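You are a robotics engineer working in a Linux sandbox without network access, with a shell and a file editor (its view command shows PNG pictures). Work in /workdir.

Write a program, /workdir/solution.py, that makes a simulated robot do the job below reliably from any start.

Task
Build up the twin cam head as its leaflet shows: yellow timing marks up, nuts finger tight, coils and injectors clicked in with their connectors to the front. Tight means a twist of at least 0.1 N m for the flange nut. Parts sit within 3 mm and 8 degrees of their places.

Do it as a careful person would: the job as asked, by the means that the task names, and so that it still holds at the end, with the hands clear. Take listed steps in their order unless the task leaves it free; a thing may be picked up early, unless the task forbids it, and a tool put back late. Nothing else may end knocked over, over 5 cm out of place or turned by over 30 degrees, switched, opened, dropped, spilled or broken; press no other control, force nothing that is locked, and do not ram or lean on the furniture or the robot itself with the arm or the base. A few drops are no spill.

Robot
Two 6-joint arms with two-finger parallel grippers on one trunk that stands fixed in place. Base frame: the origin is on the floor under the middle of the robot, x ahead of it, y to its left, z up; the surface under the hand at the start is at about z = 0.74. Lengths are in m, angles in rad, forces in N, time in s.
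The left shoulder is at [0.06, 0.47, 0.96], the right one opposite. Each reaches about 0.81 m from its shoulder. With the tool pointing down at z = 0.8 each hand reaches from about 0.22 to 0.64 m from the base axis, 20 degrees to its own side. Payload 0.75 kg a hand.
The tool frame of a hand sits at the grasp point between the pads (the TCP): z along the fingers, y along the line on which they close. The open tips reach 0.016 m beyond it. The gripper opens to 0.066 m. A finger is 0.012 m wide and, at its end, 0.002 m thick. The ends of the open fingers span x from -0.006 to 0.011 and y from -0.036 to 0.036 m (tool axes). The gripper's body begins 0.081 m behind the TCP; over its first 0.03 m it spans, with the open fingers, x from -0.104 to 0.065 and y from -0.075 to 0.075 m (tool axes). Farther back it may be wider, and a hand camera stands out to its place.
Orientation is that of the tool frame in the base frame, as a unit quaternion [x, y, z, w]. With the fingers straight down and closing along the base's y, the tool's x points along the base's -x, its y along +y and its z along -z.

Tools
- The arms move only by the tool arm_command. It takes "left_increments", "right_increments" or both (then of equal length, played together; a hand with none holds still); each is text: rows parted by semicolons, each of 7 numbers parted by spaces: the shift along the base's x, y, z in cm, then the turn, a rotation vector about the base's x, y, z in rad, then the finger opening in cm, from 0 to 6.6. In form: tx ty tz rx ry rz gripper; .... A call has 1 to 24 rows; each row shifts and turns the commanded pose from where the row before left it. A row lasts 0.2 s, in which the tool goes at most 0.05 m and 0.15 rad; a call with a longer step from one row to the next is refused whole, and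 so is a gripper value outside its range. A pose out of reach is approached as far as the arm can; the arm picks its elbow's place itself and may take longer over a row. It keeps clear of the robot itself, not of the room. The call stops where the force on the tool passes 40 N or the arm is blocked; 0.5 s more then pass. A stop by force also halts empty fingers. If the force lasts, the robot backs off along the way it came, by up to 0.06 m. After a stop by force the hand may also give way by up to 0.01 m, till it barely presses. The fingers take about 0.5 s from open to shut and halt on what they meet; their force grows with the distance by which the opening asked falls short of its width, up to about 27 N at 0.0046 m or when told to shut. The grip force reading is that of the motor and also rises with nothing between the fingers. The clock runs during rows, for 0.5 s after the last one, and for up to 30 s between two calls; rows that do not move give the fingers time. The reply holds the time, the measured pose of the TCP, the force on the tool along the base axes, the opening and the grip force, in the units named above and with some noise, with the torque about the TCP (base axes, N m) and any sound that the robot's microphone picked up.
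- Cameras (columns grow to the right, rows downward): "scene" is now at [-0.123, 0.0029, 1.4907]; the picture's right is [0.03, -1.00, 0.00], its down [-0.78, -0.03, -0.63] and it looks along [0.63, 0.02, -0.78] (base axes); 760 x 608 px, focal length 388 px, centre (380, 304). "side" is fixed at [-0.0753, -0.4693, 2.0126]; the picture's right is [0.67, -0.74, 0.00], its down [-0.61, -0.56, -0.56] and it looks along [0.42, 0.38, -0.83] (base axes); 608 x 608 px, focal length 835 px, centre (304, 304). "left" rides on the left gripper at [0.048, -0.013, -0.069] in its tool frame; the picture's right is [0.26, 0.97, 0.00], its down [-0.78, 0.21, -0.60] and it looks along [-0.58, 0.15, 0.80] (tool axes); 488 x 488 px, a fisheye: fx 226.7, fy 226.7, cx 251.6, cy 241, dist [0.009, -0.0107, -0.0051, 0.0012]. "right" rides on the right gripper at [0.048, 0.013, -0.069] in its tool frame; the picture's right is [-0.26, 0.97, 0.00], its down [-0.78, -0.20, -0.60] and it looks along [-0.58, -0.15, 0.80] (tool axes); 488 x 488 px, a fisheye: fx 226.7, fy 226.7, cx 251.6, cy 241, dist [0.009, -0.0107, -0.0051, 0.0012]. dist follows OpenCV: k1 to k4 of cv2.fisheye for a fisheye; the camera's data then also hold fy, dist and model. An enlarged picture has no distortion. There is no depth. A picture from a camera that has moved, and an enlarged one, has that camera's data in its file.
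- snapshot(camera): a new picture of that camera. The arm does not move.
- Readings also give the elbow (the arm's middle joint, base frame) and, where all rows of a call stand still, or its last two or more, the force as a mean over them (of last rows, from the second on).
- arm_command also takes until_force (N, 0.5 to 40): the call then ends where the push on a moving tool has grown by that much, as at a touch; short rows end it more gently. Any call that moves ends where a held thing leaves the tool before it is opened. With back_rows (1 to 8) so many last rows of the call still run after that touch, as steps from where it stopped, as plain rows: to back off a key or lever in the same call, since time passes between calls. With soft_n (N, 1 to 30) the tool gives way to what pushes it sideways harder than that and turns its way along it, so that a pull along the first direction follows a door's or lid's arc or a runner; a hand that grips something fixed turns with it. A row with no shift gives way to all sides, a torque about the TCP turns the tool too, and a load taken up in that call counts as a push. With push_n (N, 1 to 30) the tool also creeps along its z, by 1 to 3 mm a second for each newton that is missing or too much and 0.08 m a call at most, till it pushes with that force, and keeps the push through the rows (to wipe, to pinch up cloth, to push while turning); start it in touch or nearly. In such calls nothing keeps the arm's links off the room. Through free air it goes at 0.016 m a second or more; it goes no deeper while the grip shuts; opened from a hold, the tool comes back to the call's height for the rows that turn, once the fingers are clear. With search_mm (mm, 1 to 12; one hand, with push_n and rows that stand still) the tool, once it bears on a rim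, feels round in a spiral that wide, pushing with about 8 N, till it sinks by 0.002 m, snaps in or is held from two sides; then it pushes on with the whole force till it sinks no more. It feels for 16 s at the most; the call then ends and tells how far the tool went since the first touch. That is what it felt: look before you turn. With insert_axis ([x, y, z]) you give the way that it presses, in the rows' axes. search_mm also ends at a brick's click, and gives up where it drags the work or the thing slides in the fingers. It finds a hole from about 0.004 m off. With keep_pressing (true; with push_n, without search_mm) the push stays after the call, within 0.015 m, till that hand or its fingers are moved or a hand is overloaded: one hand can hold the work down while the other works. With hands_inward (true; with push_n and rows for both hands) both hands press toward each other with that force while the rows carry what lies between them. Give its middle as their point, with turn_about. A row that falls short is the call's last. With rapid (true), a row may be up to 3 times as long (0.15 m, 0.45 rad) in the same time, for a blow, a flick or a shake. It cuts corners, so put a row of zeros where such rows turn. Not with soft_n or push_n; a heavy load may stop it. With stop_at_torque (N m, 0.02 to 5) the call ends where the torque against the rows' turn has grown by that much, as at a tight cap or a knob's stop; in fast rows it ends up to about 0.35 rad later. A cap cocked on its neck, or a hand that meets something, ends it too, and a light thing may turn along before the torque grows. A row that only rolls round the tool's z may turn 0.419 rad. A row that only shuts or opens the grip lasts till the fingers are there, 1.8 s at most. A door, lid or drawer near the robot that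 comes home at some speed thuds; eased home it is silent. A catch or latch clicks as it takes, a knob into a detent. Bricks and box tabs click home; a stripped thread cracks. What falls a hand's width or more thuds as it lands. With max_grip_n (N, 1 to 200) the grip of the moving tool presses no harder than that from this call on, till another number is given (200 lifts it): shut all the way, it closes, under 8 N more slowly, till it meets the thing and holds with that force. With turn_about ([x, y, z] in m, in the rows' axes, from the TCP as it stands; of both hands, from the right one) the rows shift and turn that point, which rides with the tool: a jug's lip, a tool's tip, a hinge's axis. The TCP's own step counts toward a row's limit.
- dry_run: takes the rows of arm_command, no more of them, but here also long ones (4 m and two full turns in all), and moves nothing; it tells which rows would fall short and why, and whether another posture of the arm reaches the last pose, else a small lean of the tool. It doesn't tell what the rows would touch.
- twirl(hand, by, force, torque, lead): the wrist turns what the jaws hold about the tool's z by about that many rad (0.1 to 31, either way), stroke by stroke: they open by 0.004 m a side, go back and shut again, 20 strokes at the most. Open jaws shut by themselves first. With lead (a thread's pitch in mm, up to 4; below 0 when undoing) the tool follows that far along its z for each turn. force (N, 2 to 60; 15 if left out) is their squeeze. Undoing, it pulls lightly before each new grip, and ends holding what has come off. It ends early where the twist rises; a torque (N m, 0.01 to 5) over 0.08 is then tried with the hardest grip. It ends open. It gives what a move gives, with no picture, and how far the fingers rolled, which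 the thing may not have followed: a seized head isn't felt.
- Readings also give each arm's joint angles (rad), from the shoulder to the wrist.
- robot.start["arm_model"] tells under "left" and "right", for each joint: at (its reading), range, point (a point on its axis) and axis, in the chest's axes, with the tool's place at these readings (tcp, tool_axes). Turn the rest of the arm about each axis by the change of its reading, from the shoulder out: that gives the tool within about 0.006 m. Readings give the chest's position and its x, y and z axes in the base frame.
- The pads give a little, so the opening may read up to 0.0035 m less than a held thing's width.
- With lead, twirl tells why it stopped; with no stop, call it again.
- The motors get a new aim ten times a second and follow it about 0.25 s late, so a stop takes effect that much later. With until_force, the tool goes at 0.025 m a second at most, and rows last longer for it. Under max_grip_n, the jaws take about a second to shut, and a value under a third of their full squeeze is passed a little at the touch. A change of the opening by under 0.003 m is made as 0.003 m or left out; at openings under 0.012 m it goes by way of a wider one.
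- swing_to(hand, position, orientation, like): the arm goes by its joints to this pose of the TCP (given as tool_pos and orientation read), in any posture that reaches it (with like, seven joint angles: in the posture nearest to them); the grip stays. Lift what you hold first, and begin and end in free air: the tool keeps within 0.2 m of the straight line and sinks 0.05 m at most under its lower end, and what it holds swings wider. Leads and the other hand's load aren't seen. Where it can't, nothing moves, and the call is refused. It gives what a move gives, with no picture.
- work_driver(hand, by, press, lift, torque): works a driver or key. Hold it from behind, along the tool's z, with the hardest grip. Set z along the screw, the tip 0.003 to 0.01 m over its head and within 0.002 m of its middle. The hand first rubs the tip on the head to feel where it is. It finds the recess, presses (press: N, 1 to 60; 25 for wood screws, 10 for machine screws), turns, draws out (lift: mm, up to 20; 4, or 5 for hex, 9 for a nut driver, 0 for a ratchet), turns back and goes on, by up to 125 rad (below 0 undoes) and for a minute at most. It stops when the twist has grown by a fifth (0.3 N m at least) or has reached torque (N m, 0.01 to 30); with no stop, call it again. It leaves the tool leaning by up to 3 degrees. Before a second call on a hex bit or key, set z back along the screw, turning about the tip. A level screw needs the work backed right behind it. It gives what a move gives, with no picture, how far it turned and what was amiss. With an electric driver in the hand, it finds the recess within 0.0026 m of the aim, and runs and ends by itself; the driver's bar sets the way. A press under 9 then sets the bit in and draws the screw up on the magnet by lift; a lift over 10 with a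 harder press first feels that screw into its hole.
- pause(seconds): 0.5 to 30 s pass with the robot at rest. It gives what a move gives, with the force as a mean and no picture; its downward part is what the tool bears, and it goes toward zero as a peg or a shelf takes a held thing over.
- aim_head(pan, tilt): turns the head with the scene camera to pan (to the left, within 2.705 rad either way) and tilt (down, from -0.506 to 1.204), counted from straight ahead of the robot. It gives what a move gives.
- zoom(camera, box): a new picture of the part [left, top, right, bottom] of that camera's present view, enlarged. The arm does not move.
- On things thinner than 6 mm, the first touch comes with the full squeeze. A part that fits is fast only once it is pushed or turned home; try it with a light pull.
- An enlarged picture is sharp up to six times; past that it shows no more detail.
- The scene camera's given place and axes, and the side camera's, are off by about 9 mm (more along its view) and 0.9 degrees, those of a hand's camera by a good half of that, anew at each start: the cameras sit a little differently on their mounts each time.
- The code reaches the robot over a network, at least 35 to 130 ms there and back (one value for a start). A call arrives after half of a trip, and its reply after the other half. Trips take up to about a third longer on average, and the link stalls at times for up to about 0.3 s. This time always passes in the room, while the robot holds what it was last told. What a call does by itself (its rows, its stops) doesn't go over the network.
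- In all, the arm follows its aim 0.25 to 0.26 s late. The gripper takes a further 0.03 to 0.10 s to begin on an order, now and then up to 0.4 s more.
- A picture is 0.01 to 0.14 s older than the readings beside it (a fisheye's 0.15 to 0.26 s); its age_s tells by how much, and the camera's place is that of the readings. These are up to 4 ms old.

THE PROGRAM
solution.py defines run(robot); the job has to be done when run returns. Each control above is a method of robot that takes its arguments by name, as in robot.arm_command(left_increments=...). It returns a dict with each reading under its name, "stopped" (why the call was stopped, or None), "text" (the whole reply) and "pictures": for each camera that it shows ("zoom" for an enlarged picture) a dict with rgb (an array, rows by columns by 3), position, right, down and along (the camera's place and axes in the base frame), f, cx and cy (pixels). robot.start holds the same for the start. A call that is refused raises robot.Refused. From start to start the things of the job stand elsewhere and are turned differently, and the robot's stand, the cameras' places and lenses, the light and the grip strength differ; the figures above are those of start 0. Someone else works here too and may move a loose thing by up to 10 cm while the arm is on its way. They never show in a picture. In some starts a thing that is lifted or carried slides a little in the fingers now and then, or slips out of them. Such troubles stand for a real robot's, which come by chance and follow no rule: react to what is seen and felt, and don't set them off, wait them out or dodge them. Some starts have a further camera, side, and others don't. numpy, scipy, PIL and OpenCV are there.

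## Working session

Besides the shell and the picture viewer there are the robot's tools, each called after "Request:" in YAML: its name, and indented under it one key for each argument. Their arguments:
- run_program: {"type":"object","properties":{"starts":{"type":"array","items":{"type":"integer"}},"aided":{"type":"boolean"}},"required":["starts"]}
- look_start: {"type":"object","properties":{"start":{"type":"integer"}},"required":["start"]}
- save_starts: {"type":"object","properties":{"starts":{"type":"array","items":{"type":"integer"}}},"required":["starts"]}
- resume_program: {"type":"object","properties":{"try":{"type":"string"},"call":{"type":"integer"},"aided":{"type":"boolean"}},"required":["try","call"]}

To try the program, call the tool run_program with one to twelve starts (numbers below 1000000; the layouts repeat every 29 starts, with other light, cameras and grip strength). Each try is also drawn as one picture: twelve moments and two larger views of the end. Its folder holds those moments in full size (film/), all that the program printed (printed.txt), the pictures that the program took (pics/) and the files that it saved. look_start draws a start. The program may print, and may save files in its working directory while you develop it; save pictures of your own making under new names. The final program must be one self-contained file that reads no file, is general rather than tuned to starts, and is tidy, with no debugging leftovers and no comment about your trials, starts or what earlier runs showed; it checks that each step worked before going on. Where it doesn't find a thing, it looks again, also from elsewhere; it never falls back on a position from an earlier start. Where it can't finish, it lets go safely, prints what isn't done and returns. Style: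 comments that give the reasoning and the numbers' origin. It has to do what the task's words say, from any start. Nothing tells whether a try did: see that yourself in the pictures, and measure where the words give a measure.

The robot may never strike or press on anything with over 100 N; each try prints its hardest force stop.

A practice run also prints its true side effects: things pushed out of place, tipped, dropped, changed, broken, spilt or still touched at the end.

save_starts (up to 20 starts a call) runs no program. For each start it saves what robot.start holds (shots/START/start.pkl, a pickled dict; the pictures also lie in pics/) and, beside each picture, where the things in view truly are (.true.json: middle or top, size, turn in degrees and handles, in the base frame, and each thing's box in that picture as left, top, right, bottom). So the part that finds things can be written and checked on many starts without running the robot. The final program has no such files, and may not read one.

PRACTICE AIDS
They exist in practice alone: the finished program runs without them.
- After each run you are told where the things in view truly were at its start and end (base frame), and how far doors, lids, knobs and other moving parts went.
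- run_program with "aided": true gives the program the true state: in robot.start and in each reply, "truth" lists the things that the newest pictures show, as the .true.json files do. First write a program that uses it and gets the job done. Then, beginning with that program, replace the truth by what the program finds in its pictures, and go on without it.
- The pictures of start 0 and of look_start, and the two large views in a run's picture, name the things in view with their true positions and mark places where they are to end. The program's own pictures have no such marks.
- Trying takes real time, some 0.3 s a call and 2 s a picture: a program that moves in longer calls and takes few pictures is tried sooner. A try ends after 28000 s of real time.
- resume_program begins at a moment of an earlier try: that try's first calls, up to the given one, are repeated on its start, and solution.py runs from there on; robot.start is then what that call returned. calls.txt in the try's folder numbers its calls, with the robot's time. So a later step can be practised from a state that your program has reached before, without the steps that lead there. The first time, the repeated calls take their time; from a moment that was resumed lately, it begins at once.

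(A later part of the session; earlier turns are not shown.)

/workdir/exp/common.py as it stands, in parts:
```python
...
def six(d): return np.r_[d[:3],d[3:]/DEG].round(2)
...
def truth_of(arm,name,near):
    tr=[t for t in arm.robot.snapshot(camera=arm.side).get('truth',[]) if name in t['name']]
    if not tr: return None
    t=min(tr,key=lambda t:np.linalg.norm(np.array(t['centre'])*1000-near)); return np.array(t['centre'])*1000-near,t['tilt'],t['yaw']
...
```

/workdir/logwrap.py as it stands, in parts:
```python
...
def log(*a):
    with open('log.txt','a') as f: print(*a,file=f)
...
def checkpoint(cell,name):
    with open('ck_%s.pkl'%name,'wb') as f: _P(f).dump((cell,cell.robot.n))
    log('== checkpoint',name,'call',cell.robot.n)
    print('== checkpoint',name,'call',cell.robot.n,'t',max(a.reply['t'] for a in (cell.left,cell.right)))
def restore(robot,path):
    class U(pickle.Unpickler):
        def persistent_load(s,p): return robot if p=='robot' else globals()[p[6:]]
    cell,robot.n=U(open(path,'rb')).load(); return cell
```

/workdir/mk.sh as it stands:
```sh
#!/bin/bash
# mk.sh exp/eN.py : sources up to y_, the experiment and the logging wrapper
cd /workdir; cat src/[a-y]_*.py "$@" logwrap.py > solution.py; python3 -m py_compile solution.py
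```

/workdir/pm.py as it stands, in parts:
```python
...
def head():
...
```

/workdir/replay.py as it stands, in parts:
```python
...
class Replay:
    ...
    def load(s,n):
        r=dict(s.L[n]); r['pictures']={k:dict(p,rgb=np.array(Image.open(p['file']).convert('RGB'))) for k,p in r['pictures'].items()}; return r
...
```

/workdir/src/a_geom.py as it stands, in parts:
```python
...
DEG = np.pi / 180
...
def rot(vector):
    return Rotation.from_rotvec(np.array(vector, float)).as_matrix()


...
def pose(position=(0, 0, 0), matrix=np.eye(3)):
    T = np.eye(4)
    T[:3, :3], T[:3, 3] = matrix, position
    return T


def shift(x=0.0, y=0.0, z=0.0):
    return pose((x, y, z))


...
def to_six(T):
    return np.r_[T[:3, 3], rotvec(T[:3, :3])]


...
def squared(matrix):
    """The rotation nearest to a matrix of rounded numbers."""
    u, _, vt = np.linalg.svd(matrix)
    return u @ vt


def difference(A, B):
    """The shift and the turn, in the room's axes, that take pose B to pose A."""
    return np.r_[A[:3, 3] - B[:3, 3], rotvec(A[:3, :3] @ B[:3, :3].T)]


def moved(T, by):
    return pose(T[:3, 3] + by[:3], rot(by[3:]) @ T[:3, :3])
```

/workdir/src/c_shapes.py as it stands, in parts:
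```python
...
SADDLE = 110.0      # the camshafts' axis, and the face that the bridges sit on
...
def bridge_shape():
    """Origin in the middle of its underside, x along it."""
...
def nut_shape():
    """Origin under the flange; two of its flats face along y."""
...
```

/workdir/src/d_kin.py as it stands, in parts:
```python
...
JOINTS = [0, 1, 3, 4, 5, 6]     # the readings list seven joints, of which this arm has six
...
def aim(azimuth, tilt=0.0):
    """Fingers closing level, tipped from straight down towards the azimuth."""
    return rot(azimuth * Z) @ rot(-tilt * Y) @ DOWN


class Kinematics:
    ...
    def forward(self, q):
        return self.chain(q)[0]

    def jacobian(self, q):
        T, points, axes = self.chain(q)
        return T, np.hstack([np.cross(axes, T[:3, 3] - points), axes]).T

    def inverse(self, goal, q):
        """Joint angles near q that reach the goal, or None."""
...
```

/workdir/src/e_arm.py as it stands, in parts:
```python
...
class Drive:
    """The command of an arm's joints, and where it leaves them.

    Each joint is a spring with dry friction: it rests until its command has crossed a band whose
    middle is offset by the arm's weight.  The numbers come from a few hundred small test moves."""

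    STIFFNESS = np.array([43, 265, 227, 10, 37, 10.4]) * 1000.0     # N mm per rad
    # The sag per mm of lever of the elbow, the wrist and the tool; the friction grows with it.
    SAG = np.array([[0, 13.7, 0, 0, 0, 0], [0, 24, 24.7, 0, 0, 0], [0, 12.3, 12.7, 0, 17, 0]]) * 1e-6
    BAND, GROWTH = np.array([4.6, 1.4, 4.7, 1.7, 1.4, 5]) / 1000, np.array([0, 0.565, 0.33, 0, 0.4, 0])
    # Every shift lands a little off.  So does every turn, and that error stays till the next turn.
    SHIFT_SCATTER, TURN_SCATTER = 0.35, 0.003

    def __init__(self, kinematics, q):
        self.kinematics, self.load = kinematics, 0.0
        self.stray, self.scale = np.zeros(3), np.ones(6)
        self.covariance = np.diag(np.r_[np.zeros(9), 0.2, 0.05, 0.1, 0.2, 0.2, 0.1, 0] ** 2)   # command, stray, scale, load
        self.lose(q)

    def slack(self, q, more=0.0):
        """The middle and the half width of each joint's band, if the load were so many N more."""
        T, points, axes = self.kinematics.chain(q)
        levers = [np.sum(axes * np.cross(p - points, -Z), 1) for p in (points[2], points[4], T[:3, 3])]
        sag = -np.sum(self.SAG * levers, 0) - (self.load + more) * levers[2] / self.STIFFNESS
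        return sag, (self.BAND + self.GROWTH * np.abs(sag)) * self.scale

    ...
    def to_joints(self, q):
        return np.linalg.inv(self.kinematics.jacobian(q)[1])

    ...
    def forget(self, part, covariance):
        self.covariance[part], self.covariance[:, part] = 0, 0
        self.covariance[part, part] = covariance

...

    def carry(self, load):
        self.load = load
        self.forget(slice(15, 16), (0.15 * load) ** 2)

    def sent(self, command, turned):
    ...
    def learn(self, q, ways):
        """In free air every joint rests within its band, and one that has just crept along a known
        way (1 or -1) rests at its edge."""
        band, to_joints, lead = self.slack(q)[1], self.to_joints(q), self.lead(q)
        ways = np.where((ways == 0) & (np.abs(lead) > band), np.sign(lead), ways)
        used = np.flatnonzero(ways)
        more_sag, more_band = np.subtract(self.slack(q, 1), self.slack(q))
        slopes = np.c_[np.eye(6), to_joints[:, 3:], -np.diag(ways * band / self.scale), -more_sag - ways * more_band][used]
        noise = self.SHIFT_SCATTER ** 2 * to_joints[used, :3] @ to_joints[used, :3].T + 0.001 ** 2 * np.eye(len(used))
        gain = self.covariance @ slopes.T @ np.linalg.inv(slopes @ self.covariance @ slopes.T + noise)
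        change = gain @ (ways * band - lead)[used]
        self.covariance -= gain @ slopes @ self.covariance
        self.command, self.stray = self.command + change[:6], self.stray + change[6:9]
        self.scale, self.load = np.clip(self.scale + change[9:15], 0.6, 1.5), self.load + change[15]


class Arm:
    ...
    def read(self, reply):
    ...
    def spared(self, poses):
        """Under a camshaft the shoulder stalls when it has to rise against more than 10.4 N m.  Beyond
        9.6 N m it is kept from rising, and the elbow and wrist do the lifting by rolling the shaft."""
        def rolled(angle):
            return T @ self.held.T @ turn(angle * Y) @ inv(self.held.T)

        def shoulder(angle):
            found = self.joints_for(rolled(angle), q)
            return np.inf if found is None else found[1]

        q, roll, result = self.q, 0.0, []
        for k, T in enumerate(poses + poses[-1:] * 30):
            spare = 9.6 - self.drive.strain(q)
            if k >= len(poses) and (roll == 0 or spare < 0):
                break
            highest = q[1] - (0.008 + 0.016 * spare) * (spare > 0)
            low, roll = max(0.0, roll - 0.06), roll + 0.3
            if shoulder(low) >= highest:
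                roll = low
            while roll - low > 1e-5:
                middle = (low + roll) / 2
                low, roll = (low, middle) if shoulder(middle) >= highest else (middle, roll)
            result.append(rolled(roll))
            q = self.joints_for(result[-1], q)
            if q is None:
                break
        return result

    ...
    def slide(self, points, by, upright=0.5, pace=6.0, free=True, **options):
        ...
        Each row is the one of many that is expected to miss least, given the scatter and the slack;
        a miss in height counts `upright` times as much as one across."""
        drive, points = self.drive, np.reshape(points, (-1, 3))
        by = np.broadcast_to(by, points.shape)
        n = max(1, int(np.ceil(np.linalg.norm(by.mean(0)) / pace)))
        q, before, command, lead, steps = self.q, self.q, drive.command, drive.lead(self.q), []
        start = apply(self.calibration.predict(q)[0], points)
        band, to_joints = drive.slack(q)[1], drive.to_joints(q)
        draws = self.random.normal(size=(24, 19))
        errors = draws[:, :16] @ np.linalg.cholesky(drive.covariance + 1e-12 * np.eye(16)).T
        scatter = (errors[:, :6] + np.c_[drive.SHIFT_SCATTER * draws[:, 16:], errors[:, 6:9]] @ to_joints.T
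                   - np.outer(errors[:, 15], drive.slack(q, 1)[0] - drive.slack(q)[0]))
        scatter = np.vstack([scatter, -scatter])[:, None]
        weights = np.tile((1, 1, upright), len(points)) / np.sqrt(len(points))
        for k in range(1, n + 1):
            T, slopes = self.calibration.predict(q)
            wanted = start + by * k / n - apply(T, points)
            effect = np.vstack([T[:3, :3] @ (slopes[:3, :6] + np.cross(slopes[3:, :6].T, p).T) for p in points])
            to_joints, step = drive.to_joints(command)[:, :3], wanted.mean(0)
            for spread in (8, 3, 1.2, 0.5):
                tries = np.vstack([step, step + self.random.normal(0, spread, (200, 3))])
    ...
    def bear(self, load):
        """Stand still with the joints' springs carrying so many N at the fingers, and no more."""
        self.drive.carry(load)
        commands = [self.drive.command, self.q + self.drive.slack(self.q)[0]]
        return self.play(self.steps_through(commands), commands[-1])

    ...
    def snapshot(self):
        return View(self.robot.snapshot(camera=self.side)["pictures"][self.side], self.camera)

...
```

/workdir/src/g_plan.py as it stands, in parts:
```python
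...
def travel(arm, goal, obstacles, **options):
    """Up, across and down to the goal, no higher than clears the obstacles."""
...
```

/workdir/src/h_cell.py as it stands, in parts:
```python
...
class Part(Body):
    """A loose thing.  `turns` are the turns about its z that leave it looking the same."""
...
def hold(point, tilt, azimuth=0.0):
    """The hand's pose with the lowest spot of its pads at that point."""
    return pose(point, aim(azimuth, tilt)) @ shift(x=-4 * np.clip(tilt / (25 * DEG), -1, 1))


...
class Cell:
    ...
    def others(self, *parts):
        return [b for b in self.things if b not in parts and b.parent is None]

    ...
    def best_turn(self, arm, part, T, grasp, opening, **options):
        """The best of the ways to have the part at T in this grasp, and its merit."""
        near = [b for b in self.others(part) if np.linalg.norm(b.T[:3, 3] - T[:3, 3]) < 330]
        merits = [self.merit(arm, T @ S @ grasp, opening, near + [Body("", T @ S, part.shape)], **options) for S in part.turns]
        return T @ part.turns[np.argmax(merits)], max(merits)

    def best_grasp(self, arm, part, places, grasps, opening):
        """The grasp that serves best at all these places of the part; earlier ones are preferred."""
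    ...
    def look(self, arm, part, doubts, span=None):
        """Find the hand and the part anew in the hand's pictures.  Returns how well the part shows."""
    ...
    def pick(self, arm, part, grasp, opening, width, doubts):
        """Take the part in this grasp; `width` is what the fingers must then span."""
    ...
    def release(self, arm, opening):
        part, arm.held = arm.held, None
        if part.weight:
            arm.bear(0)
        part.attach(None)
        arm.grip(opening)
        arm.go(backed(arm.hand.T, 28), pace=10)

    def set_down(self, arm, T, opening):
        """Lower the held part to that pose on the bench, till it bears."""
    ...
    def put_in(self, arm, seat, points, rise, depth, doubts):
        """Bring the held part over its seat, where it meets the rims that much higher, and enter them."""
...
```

```bash
cd /workdir && cat > an15.py <<'E'
import pickle,sys,numpy as np
exec(''.join(open('src/'+f).read() for f in ('a_geom.py','b_vision.py','c_shapes.py','d_kin.py','e_arm.py')))
np.set_printoptions(precision=1,suppress=True,linewidth=200)
L=pickle.load(open(sys.argv[1]+'/log.pkl','rb')); side=sys.argv[2]; a,b=int(sys.argv[3]),int(sys.argv[4])
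st=pickle.load(open('shots/1/start.pkl','rb'))
K=Kinematics(st['arm_model'][side],pose(np.array(st['chest position'])*1000,squared(np.array(st['chest axes']).T)))
C=None
for d in L:
    if a<=d['n']<=b and side+'_increments' in d['kw']:
        q=np.array(d[side+'_joint angles'])[JOINTS]; D=Drive(K,q); sag,band=D.slack(q)
        if C is None: cq=q+sag; C=K.forward(cq); pq=q; continue
        for r in d['kw'][side+'_increments'].split(';'):
            r=np.array([float(x) for x in r.split()]); C=moved(C,np.r_[r[:3]*10,r[3:6]]); cq=K.inverse(C,cq)
        T,J=K.jacobian(q); lev=J.T@np.r_[0,0,-1,0,0,0]
        print(d['n'],'w%.0f'%(d[side+'_gripper_width']*1000),'lead',(cq-q-sag)[1:]*1000,'way',''.join('+' if x>0.002 else '-' if x<-0.002 else '.' for x in (q-pq)[1:]),'lev',lev[1:].round(),'band',band[1:]*1000); pq=q
E
python3 an15.py runs/026_start1 left 258 283 | cut -c1-170; python3 an15.py runs/026_start1 right 233 256| cut -c1-170
```

```text
260 w35 lead [-4.3  8.3 -2.1 -8.3 10.2] way +---- lev [519. 261.  93. -40.  -0.] band [13.6  7.7  1.7  1.7  5. ]
261 w35 lead [-4.2  7.8  1.2 -8.1 -0.9] way +---+ lev [522. 261.  92. -41.  -0.] band [13.7  7.7  1.7  1.7  5. ]
262 w35 lead [ -4.6  22.5  -4.4 -11.7  10.9] way +.--+ lev [524. 262.  92. -41.  -0.] band [13.7  7.6  1.7  1.7  5. ]
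263 w35 lead [-5.2 11.2  1.2 -8.5 -0.9] way +-++- lev [525. 261.  92. -41.  -0.] band [13.7  7.7  1.7  1.7  5. ]
264 w35 lead [ -5.2  23.4  -2.4 -10.4  10.1] way ++--+ lev [525. 262.  91. -41.  -0.] band [13.7  7.6  1.7  1.7  5. ]
265 w20 lead [-3.2 22.4  2.6 -7.4  7.1] way -.--+ lev [526. 263.  91. -40.  -0.] band [13.7  7.7  1.7  1.7  5. ]
266 w20 lead [-24.3  -3.9 -11.6   2.4  -0.7] way .--+- lev [527. 264.  95. -44.  -0.] band [13.8  7.7  1.7  1.7  5. ]
267 w20 lead [-50.    5.8 -10.5  -0.3  -1.9] way -.-+- lev [528. 272. 102. -44.  -0.] band [13.7  7.8  1.7  1.7  5. ]
268 w20 lead [-42.9  -1.    1.2  -3.8 -16.6] way -++-- lev [550. 351. 103.  18.  -0.] band [13.2  8.4  1.7  1.5  5. ]
269 w20 lead [ -5.1  -7.2  11.5  -0.3 -17. ] way +-+-- lev [592. 375.  74.  55.  -0.] band [13.8  8.5  1.7  1.8  5. ]
271 w20 lead [ -6.6  -6.7   9.3   5.  -10.8] way ++--+ lev [589. 368.  71.  52.  -0.] band [13.8  8.4  1.7  1.8  5. ]
272 w20 lead [-38.1  -1.4  -0.   -5.3   0.8] way ..--+ lev [590. 369.  71.  52.  -0.] band [13.8  8.4  1.7  1.8  5. ]
273 w20 lead [-26.8  -5.   10.4   3.9 -11.2] way .+--+ lev [591. 370.  71.  51.  -0.] band [13.8  8.4  1.7  1.8  5. ]
274 w20 lead [ -6.7  -7.2  21.7   4.6 -22.2] way ++--+ lev [590. 365.  70.  48.  -0.] band [13.8  8.4  1.7  1.7  5. ]
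275 w20 lead [ -5.   -6.6  10.4   3.4 -11.1] way ++--+ lev [589. 362.  68.  46.  -0.] band [13.9  8.3  1.7  1.7  5. ]
276 w20 lead [ -3.1   0.1   8.8  -7.  -13.6] way +.--+ lev [589. 359.  69.  43.  -0.] band [13.9  8.3  1.7  1.7  5. ]
277 w20 lead [-12.   -9.   17.5   8.1  -9.8] way .-++- lev [588. 359.  68.  44.  -0.] band [13.9  8.3  1.7  1.7  5. ]
278 w34 lead [-12.1  -9.   17.5   7.1  -9.8] way ..... lev [588. 358.  69.  43.  -0.] band [13.9  8.3  1.7  1.7  5. ]
279 w34 lead [-20.5   6.   16.2   5.  -11.9] way -+++. lev [575. 362.  72.  46.  -0.] band [13.5  8.4  1.7  1.7  5. ]
282 w34 lead [ -4.8  -6.4   9.   18.2 -12.5] way -++++ lev [254. 279.   0.   2.  -0.] band [6.4 8.1 1.7 1.4 5. ]
235 w33 lead [ 0.1 -8.9  4.9  7.5 -9.7] way +-+.- lev [616. 350.  57.  54.  -0.] band [14.8  8.2  1.7  1.8  5. ]
236 w33 lead [-1.9  3.9  0.2  3.6  0.3] way +---+ lev [619. 349.  56.  54.  -0.] band [14.9  8.2  1.7  1.8  5. ]
237 w33 lead [ 1.4 -8.6  4.5  7.5 -8.3] way +-++- lev [622. 350.  57.  54.  -0.] band [15.   8.2  1.7  1.8  5. ]
238 w33 lead [-2.8  8.5 -0.1  4.5 -5.5] way ...-- lev [624. 352.  56.  56.  -0.] band [15.   8.3  1.7  1.8  5. ]
239 w20 lead [-2.8  8.5  1.9  2.5 -5.5] way ..-+. lev [624. 352.  57.  55.  -0.] band [15.   8.3  1.7  1.8  5. ]
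240 w20 lead [-30.4  -1.4 -14.8  -9.6  -1.9] way ..-.+ lev [625. 352.  58.  54.  -0.] band [15.   8.3  1.7  1.8  5. ]
241 w20 lead [-34.9 -30.    8.2  10.4 -13.9] way +-++- lev [625. 352.  52.  62.  -0.] band [15.3  8.4  1.7  1.8  5. ]
242 w20 lead [-43.9   0.5  -4.1   8.4  10. ] way -+++- lev [509. 260.  -3. -11.   0.] band [13.9  8.   1.7  1.5  5. ]
243 w20 lead [-46.7   2.4   7.2   0.7 -16.7] way -+--+ lev [502. 294.  60. -16.  -0.] band [12.1  7.6  1.7  1.5  5. ]
245 w20 lead [-16.9  -5.  -18.    1.2   4. ] way +-+++ lev [526. 271.  89. -37.  -0.] band [13.5  7.7  1.7  1.6  5. ]
246 w20 lead [-16.9  -5.  -18.    1.2   4. ] way ..... lev [526. 271.  89. -37.  -0.] band [13.5  7.7  1.7  1.6  5. ]
247 w20 lead [-24.4  15.  -15.6   1.1   0.4] way .+--+ lev [526. 271.  87. -38.  -0.] band [13.5  7.6  1.7  1.7  5. ]
248 w20 lead [-11.3  17.2 -14.   -1.2   2.6] way ++--+ lev [525. 270.  87. -41.  -0.] band [13.5  7.6  1.7  1.7  5. ]
249 w20 lead [ -7.5  19.1 -12.8  -2.9   3.2] way +.--+ lev [526. 270.  87. -41.  -0.] band [13.5  7.6  1.7  1.7  5. ]
250 w20 lead [-20.6  10.1   2.4   1.2   6. ] way .+-.+ lev [526. 270.  87. -42.  -0.] band [13.5  7.6  1.7  1.7  5. ]
251 w35 lead [-20.6  10.    2.4  -1.8   6. ] way ...+. lev [525. 269.  87. -42.  -0.] band [13.5  7.6  1.7  1.7  5. ]
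252 w35 lead [-33.2  22.2  -1.8   3.1  -4.3] way -+++- lev [519. 273.  91. -39.  -0.] band [13.3  7.7  1.7  1.7  5. ]
```

```bash
cd /workdir && python3 - <<'E'
p='src/e_arm.py'; s=open(p).read()
s=s.replace("[43, 265, 227, 10, 37, 10.4]","[43, 265, 227, 37, 37, 10.4]")
s=s.replace("np.r_[np.zeros(9), 0.2, 0.05, 0.1, 0.2, 0.2, 0.1, 0] ** 2)   # command, stray, scale, load","np.r_[np.zeros(9), 0.2, 0.05, 0.1, 0.2, 0.2, 0.1] ** 2)      # command, stray, scale")
s=s.replace('''    def slack(self, q, more=0.0):
        """The middle and the half width of each joint's band, if the load were so many N more."""''','''    def slack(self, q):
        """The middle and the half width of each joint's band."""''')
s=s.replace("(self.load + more)","self.load")
s=s.replace('''    def carry(self, load):
        self.load = load
        self.forget(slice(15, 16), (0.15 * load) ** 2)
''','''    def carry(self, load, q):
        before = self.slack(q)[0]
        self.load = load
        self.covariance[:6, :6] += np.diag((0.3 * (self.slack(q)[0] - before)) ** 2)
''')
s=s.replace('''        more_sag, more_band = np.subtract(self.slack(q, 1), self.slack(q))
        slopes = np.c_[np.eye(6), to_joints[:, 3:], -np.diag(ways * band / self.scale), -more_sag - ways * more_band][used]
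''','''        slopes = np.c_[np.eye(6), to_joints[:, 3:], -np.diag(ways * band / self.scale)][used]
''')
s=s.replace("self.scale, self.load = np.clip(self.scale + change[9:15], 0.6, 1.5), self.load + change[15]","self.scale = np.clip(self.scale + change[9:], 0.6, 1.5)")
s=s.replace('''        draws = self.random.normal(size=(24, 19))
        errors = draws[:, :16] @ np.linalg.cholesky(drive.covariance + 1e-12 * np.eye(16)).T
        scatter = (errors[:, :6] + np.c_[drive.SHIFT_SCATTER * draws[:, 16:], errors[:, 6:9]] @ to_joints.T
                   - np.outer(errors[:, 15], drive.slack(q, 1)[0] - drive.slack(q)[0]))
''','''        draws = self.random.normal(size=(24, 18))
        errors = draws[:, :15] @ np.linalg.cholesky(drive.covariance + 1e-12 * np.eye(15)).T
        scatter = errors[:, :6] + np.c_[drive.SHIFT_SCATTER * draws[:, 15:], errors[:, 6:9]] @ to_joints.T
''')
s=s.replace("self.drive.carry(load)","self.drive.carry(load, self.q)")
s=s.replace("9.6 N m it is","9.8 N m it is").replace("spare = 9.6 -","spare = 9.8 -")
open(p,'w').write(s)
E
cat > exp/patch.py <<'E'
def patch(c):
    for a in (c.left,c.right):
        a.drive.covariance=a.drive.covariance[:15,:15].copy()
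    for b in c.things:
        if isinstance(b,Part): b.weight=6.0 if b.name=='cam' else 0
def park(c,a): travel(a,pose((300,400 if a is c.left else -400,930),aim((-15 if a is c.left else 15)*DEG)),c.others())
def add_loose(c):
    W=c.W; b=bridge_shape(); n=nut_shape()
    for i,(x,y,yaw) in enumerate(((556,-137,91),(431,-155,55))): W['b%d'%i]=Part('bridge',pose((x,y,740),rot(yaw*DEG*Z)),b,(0,np.pi),1.0); c.things.append(W['b%d'%i])
    for i,(x,y,yaw) in enumerate(((370,-285,-67),(543,-244,-82),(541,-296,-99),(621,-342,-93))): W['n%d'%i]=Part('nut',pose((x,y,740),rot(yaw*DEG*Z)),n,np.arange(6)*60*DEG); c.things.append(W['n%d'%i])
E
cat > exp/e11.py <<'E'
def experiment(robot):
    c=restore(robot,'/workdir/runs/026_start1/ck_shafts.pkl'); patch(c); W=c.W; L,R=c.left,c.right; head=c.head; add_loose(c)
    for name,y in (('b1',-95),('b0',95)):
        s=W[name]; seat=head.T@shift(0,y,SADDLE); stage=pose((335,10,740),rot(-30*DEG*Z))
        g,m=c.best_grasp(R,s,[s.T,stage],[hold((0,0,6),t*DEG) for t in (0,10,20,30)],32)
        gl,m=c.best_grasp(L,s,[seat,stage],[hold((x,0,8),t*DEG) for x in (0,-10,-20) for t in (10,16,22,28,34,40,46)],28)
        c.pick(R,s,g,34,18,[3,3,.5,.003,.003,.04])
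        c.look(R,s,[1,1,1,.02,.04,.02])
        c.set_down(R,c.best_turn(R,s,stage,g,32)[0],34)
        c.look(R,s,[3,3,.5,.003,.003,.04]); log(' lies',six(difference(s.T,stage)),truth_of(R,'bridge',stage[:3,3]))
        park(c,R)
        checkpoint(c,'staged'+name)
        c.pick(L,s,gl,34,18,[3,3,.5,.003,.003,.04])
        seat=c.best_turn(L,s,seat,gl,28)[0]
        c.put_in(L,seat,np.array([(-70,0,0),(70,0,0)]),27.5,26.5,[1,.5,1,.02,.04,.015])
        c.release(L,28); s.T=seat.copy(); c.look(L,s,[1,1,2,.01,.02,.01]); log(' in',six(difference(s.T,seat)),truth_of(L,'bridge',seat[:3,3])); c.marks.append(s); s.T=seat.copy()
        park(c,L)
    checkpoint(c,'bridges')
E
./mk.sh exp/common.py exp/patch.py exp/e11.py
```

```text
(no output)
```

Request:
resume_program:
  try: "026_start1"
  call: 330
  aided: true

```text
start 1: the program ran to its end; ended at 630 s after 56 calls; force stops 0; side effects: none; picture: runs/027_start1/film.png
truly, at the start (base frame, m): bucket tappet middle [0.525, 0.325, 0.755], turned -90.0 degrees; bucket tappet middle [0.525, 0.377, 0.755], turned -90.0 degrees; bucket tappet middle [0.525, 0.429, 0.755], turned -90.0 degrees; bucket tappet middle [0.525, 0.481, 0.755], turned -90.0 degrees; bucket tappet middle [0.581, 0.325, 0.755], turned -90.0 degrees; bucket tappet middle [0.581, 0.377, 0.755], turned -90.0 degrees; bucket tappet middle [0.581, 0.429, 0.755], turned -90.0 degrees; bucket tappet middle [0.581, 0.481, 0.755], turned -90.0 degrees; blue banded camshaft middle [0.619, -0.18, 0.773], turned -90.0 degrees; red banded camshaft middle [0.683, -0.18, 0.773], turned -90.0 degrees; bearing bridge middle [0.557, -0.137, 0.749], turned 0.0 degrees; bearing bridge middle [0.431, -0.155, 0.749], turned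 -35.0 degrees; flange nut middle [0.543, -0.244, 0.746], turned -82.0 degrees; flange nut middle [0.621, -0.342, 0.746], turned -93.0 degrees; flange nut middle [0.541, -0.296, 0.746], turned -99.0 degrees; flange nut middle [0.37, -0.285, 0.746], turned -67.0 degrees
truly, at the end (base frame, m): bucket tappet middle [0.55, 0.063, 0.823], turned -90.0 degrees; bucket tappet middle [0.55, 0.099, 0.823], turned 180.0 degrees; bucket tappet middle [0.55, 0.151, 0.823], turned -120.0 degrees; bucket tappet middle [0.55, 0.187, 0.823], turned -165.0 degrees; bucket tappet middle [0.64, 0.063, 0.823], turned -75.0 degrees; bucket tappet middle [0.64, 0.099, 0.823], turned 180.0 degrees; bucket tappet middle [0.64, 0.151, 0.823], turned -150.0 degrees; bucket tappet middle [0.64, 0.187, 0.823], turned -104.0 degrees; blue banded camshaft middle [0.55, 0.131, 0.85], turned -90.0 degrees; red banded camshaft middle [0.64, 0.131, 0.85], turned -90.0 degrees; bearing bridge middle [0.47, -0.131, 0.749], turned -3.0 degrees; bearing bridge middle [0.595, 0.03, 0.859], turned 90.0 degrees; flange nut middle [0.543, -0.244, 0.746], turned -82.0 degrees; flange nut middle [0.541, -0.296, 0.746], turned -99.0 degrees; flange nut middle [0.37, -0.285, 0.746], turned -67.0 degrees; ignition coil middle [0.649, 0.325, 0.796], turned -90.0 degrees
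== checkpoint stagedb1 call 352 t 571.5
Traceback (most recent call last):
  File "solution.py", line 1471, in run
    try: experiment(Logged(robot))
         ~~~~~~~~~~^^^^^^^^^^^^^^^
  File "solution.py", line 1438, in experiment
    c.pick(R,s,g,34,18,[3,3,.5,.003,.003,.04])
    ~~~~~~^^^^^^^^^^^^^^^^^^^^^^^^^^^^^^^^^^^^
  File "solution.py", line 1262, in pick
    raise Trouble(f"the {part.name} is not where it was")
<run_path>.Trouble: the bridge is not where it was
```

```bash
cd /workdir && cat runs/027_start1/log.txt | cut -c1-150; ls runs/027_start1 | tr '\n' ' '
```

```text
 grasp bridge right merit 0.84 tool [ 0.  0. -1.] [0. 0. 6.]
 grasp bridge left merit 0.44 tool [ 0.64  0.   -0.77] [-6.94  0.   10.57]
  look bridge marks 0.75 part 0.98 [ 0.75  0.91 -0.07 -0.09 -0.04 -0.34]
  at [-0.21 -0.6   0.18 -0.49  0.38 -0.57]
  grip 17.6 [-0.06 -0.53  0.14 -0.62  0.57 -0.64]
  lifted [ 0.25 -1.61 25.7  -1.11  0.56 -0.68] [ 0.3  1.1 -5. ] None
  look bridge marks 0.73 part 0.97 [ 0.03 -0.71 -0.1  -1.16 -0.7  -0.36]
   lower [-1.76 -2.33  1.96] 2.1
   lower [-1.77 -2.25  0.59] 6.6
   lower [-1.32 -1.55  0.63] 3.4
  look bridge marks None part 0.97 [ 0.15 -0.13  0.16  0.05 -0.01  0.11]
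 lies [  -0.73   -0.26    0.16   -0.05   -0.07 -179.89] (array([-1.,  1.,  9.]), 0, 60.0)
== checkpoint stagedb1 call 352
  look bridge marks 0.65 part 0.90 [-0.3   1.02 -0.2  -0.   -0.04 -0.03]
  at [ 0.11 -0.25  0.74 -0.41 -0.02  0.11]
  grip 17.6 [-0.32 -0.79  0.92 -0.57  0.04 -0.  ]
  lifted [ 0.01 -1.03 26.44  0.09 -0.23 -0.38] [ 2.9 -7.  -5.6] None
  look bridge marks 0.69 part 0.82 [ 0.22  0.1  -0.35 -1.13 -0.1   0.04]
  go miss [-0.12 -0.99  0.38 -0.46  0.37  0.32]
   poised [-0.29  0.67  3.19 -0.29  0.13  2.05]
   down [-0.14  0.15 -2.24 -0.14 -0.   -3.07] -0.5
   down [-0.4   0.41 -8.58 -0.41  0.19 -9.49] -1.2
   down [ -0.33   0.51 -13.72  -0.33   0.29 -14.58] -1.1
   down [ -0.33   0.55 -19.59  -0.33   0.22 -20.27] -1.5
   down [  0.11   0.45 -24.55   0.11   0.49 -24.76] -0.2
   down [  0.26   0.08 -25.16   0.26  -0.18 -25.18] -0.6
   press [ -0.     0.39 -28.09  -0.     0.25 -28.69] 5.8
  ENTER True [-0.    0.32 -0.89  0.14  0.24 -0.06]
  look bridge marks 0.67 part 0.72 [-0.33 -0.48  0.02  0.04 -0.11  0.14]
 in [-0.33 -0.48  0.02  0.04 -0.11  0.14] (array([0., 0., 9.]), 0, 90.0)
 grasp bridge right merit 0.77 tool [ 0.34  0.   -0.94] [3.01 0.   7.09]
 grasp bridge left merit 0.95 tool [ 0.17  0.   -0.98] [1.58 0.   8.28]
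  look bridge marks 0.76 part 0.15 [ 4.1   5.45  0.25 -0.01 -0.03  8.69]
calls.txt ck_stagedb1.pkl film film.png log.pkl log.txt pics printed.txt solution.py v001_bridge.png v002_bridge.png v003_bridge.png v004_bridge.png v005_bridge.png v006_bridge.png v007_bridge.png 
```

```bash
cd /workdir && cat >> exp/patch.py <<'E'
def relocate(c,part):
    tr=[t for t in c.robot.snapshot(camera='scene').get('truth',[]) if part.name in t['name'] and t['centre'][2]<0.77]
    t=min(tr,key=lambda t:np.linalg.norm(np.array(t['centre'])*1000-part.T[:3,3]))
    part.T=pose((t['centre'][0]*1000,t['centre'][1]*1000,740),rot((t['yaw']+90)*DEG*Z)); log(' relocated',six(to_six(part.T)))
E
cat > exp/e11.py <<'E'
def experiment(robot):
    c=restore(robot,'/workdir/runs/027_start1/ck_stagedb1.pkl'); W=c.W; L,R=c.left,c.right; head=c.head
    for name,y in (('b1',-95),('b0',95)):
        s=W[name]; seat=head.T@shift(0,y,SADDLE); stage=pose((335,10,740),rot(-30*DEG*Z))
        gl,m=c.best_grasp(L,s,[seat,stage],[hold((x,0,8),t*DEG) for x in (0,-10,-20) for t in (10,16,22,28,34,40,46)],28)
        if name=='b0':
            for k in range(2):
                relocate(c,s)
                g,m=c.best_grasp(R,s,[s.T,stage],[hold((0,0,6),t*DEG) for t in (0,10,20,30)],32)
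                try: c.pick(R,s,g,34,18,[3,3,.5,.003,.003,.04]); break
                except Trouble as e: log(e); park(c,R)
            c.look(R,s,[1,1,1,.02,.04,.02])
            c.set_down(R,c.best_turn(R,s,stage,g,32)[0],34)
            park(c,R)
        c.pick(L,s,gl,34,18,[3,3,.5,.003,.003,.04])
        seat=c.best_turn(L,s,seat,gl,28)[0]
        c.put_in(L,seat,np.array([(-70,0,0),(70,0,0)]),27.5,26.5,[1,.5,1,.02,.04,.015])
        c.release(L,28); s.T=seat.copy(); c.look(L,s,[1,1,2,.01,.02,.01]); log(' in',six(difference(s.T,seat)),truth_of(L,'bridge',seat[:3,3])); c.marks.append(s); s.T=seat.copy()
        park(c,L)
    checkpoint(c,'bridges')
    for k in range(4): relocate(c,W['n%d'%k])
    p=robot.snapshot(camera='scene')['pictures']['scene']
E
./mk.sh exp/common.py exp/patch.py exp/e11.py
```

```text
(no output)
```

Request:
resume_program:
  try: "027_start1"
  call: 352
  aided: true

```text
start 1: the program ran to its end; ended at 628 s after 35 calls; force stops 0; side effects: none; picture: runs/028_start1/film.png
truly, at the start (base frame, m): bucket tappet middle [0.525, 0.325, 0.755], turned -90.0 degrees; bucket tappet middle [0.525, 0.377, 0.755], turned -90.0 degrees; bucket tappet middle [0.525, 0.429, 0.755], turned -90.0 degrees; bucket tappet middle [0.525, 0.481, 0.755], turned -90.0 degrees; bucket tappet middle [0.581, 0.325, 0.755], turned -90.0 degrees; bucket tappet middle [0.581, 0.377, 0.755], turned -90.0 degrees; bucket tappet middle [0.581, 0.429, 0.755], turned -90.0 degrees; bucket tappet middle [0.581, 0.481, 0.755], turned -90.0 degrees; blue banded camshaft middle [0.619, -0.18, 0.773], turned -90.0 degrees; red banded camshaft middle [0.683, -0.18, 0.773], turned -90.0 degrees; bearing bridge middle [0.557,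 -0.137, 0.749], turned 0.0 degrees; bearing bridge middle [0.431, -0.155, 0.749], turned -35.0 degrees; flange nut middle [0.543, -0.244, 0.746], turned -82.0 degrees; flange nut middle [0.621, -0.342, 0.746], turned -93.0 degrees; flange nut middle [0.541, -0.296, 0.746], turned -99.0 degrees; flange nut middle [0.37, -0.285, 0.746], turned -67.0 degrees
truly, at the end (base frame, m): bucket tappet middle [0.55, 0.063, 0.823], turned -90.0 degrees; bucket tappet middle [0.55, 0.099, 0.823], turned 180.0 degrees; bucket tappet middle [0.55, 0.151, 0.823], turned -120.0 degrees; bucket tappet middle [0.64, 0.099, 0.823], turned 180.0 degrees; bucket tappet middle [0.64, 0.151, 0.823], turned -150.0 degrees; bucket tappet middle [0.64, 0.187, 0.823], turned -104.0 degrees; blue banded camshaft middle [0.55, 0.131, 0.85], turned -90.0 degrees; red banded camshaft middle [0.64, 0.131, 0.85], turned -90.0 degrees; bearing bridge middle [0.556, -0.137, 0.749], turned 1.0 degrees; bearing bridge middle [0.595, 0.03, 0.859], turned 90.0 degrees; flange nut middle [0.543, -0.244, 0.746], turned -82.0 degrees; flange nut middle [0.621, -0.342, 0.746], turned -93.0 degrees; flange nut middle [0.541, -0.296, 0.746], turned -99.0 degrees; flange nut middle [0.37, -0.285, 0.746], turned -67.0 degrees; ignition coil middle [0.649, 0.325, 0.796], turned -90.0 degrees; fuel injector middle [0.65, 0.439, 0.775], turned -90.0 degrees
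Traceback (most recent call last):
  File "solution.py", line 1479, in run
    try: experiment(Logged(robot))
         ~~~~~~~~~~^^^^^^^^^^^^^^^
  File "solution.py", line 1453, in experiment
    c.release(L,28); s.T=seat.copy(); c.look(L,s,[1,1,2,.01,.02,.01]); log(' in',six(difference(s.T,seat)),truth_of(L,'bridge',seat[:3,3])); c.marks.append(s); s.T=seat.copy()
    ~~~~~~~~~^^^^^^
  File "solution.py", line 1286, in release
    arm.go(backed(arm.hand.T, 28), pace=10)
    ~~~~~~^^^^^^^^^^^^^^^^^^^^^^^^^^^^^^^^^
  File "solution.py", line 948, in go
    return self.follow(poses, **options)
           ~~~~~~~~~~~^^^^^^^^^^^^^^^^^^
  File "solution.py", line 924, in follow
    raise Trouble(f"the {self.side} arm does not reach {T[:3, 3].round()}")
<run_path>.Trouble: the left arm does not reach [587.  30. 887.]
```

```bash
cd /workdir && tail -42 runs/028_start1/log.txt | cut -c1-150; ls runs/028_start1 | tr '\n' ' '
```

```text
 grasp bridge left merit 0.44 tool [ 0.64  0.   -0.77] [-6.94  0.   10.57]
  look bridge marks 0.64 part 0.93 [-0.4   1.04 -0.24  0.   -0.06 -0.04]
  at [-0.33 -0.37  1.06 -0.71 -0.09  0.1 ]
  grip 17.6 [-0.33 -0.35  1.08 -0.7  -0.13  0.13]
  lifted [ 0.35  0.24 26.55 -0.53 -0.2   0.47] [ 2.5 -7.1 -6.3] None
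  look bridge marks 0.68 part 0.79 [ 0.03  0.12 -0.05 -1.03 -0.08  0.1 ]
  go miss [-1.61  0.78 -6.32  0.56  0.59  0.24]
   poised [-0.26  0.51  8.6  -0.3  -0.4   5.13]
   down [-0.2   1.05 -2.09 -0.26  0.14 -5.93] -3.3
   down [-0.07  0.78 -5.13 -0.13 -0.13 -8.9 ] -1.8
   down [  0.12   0.63  -8.63   0.07  -0.38 -12.34] -2.1
   down [ -0.13   0.74 -13.29  -0.18  -0.19 -17.07] -2.3
   down [ -0.1    1.   -16.91  -0.16   0.24 -20.68] -2.6
   down [  0.15   0.95 -16.77   0.1    0.03 -20.46] -1.8
   press [ -0.5    1.23 -25.95  -0.59   0.71 -31.1 ] 4.8
  ENTER True [-0.54  0.97 -1.02  2.15  2.1  -0.25]
calls.txt film film.png log.pkl log.txt pics printed.txt solution.py v001_bridge.png v002_bridge.png 
```

```bash
cd /workdir && ls && ls src exp runs | head -100 && wc -l src/*.py exp/*.py && cat mk.sh
```

```text
__pycache__
an1.py
an10.py
an11.py
an12.py
an13.py
an14.py
an15.py
an2.py
an3.py
an4.py
an5.py
an6.py
an7.py
an8.py
an9.py
ansl.py
dev.py
exp
lib0.py
logwrap.py
m0.py
m1.py
m2.py
m3.py
m4.py
m5.py
m6.py
m7.py
m8.py
m9.py
mk.sh
montage.py
pics
pm.py
replay.py
runs
shots
solution.py
src
start0
t1.py
t2.py
tmp
exp:
common.py
e1.py
e10.py
e11.py
e2.py
e3.py
e4.py
e5.py
e6.py
e7.py
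e8.py
e9.py
patch.py

runs:
001_start0
003_start0
004_start0
005_start0
005_start1
005_start2
006_start0
006_start1
007_start0
008_start1
009_start1
010_start0
011_start0
012_start0
012_start2
013_start0
014_start0
014_start1
015_start1
016_start1
017_start1
018_start1
019_start1
020_start1
021_start1
022_start1
023_start1
024_start1
025_start1
026_start1
027_start1
028_start1

src:
a_geom.py
b_vision.py
c_shapes.py
d_kin.py
e_arm.py
f_look.py
g_plan.py
h_cell.py
   82 src/a_geom.py
  365 src/b_vision.py
  180 src/c_shapes.py
   51 src/d_kin.py
  364 src/e_arm.py
   34 src/f_look.py
   86 src/g_plan.py
  201 src/h_cell.py
   58 exp/common.py
   26 exp/e1.py
   16 exp/e10.py
   22 exp/e11.py
   18 exp/e2.py
   17 exp/e3.py
   15 exp/e4.py
   26 exp/e5.py
   43 exp/e6.py
   15 exp/e7.py
   21 exp/e8.py
   20 exp/e9.py
   14 exp/patch.py
 1674 total
#!/bin/bash
# mk.sh exp/eN.py : sources up to y_, the experiment and the logging wrapper
cd /workdir; cat src/[a-y]_*.py "$@" logwrap.py > solution.py; python3 -m py_compile solution.py
```

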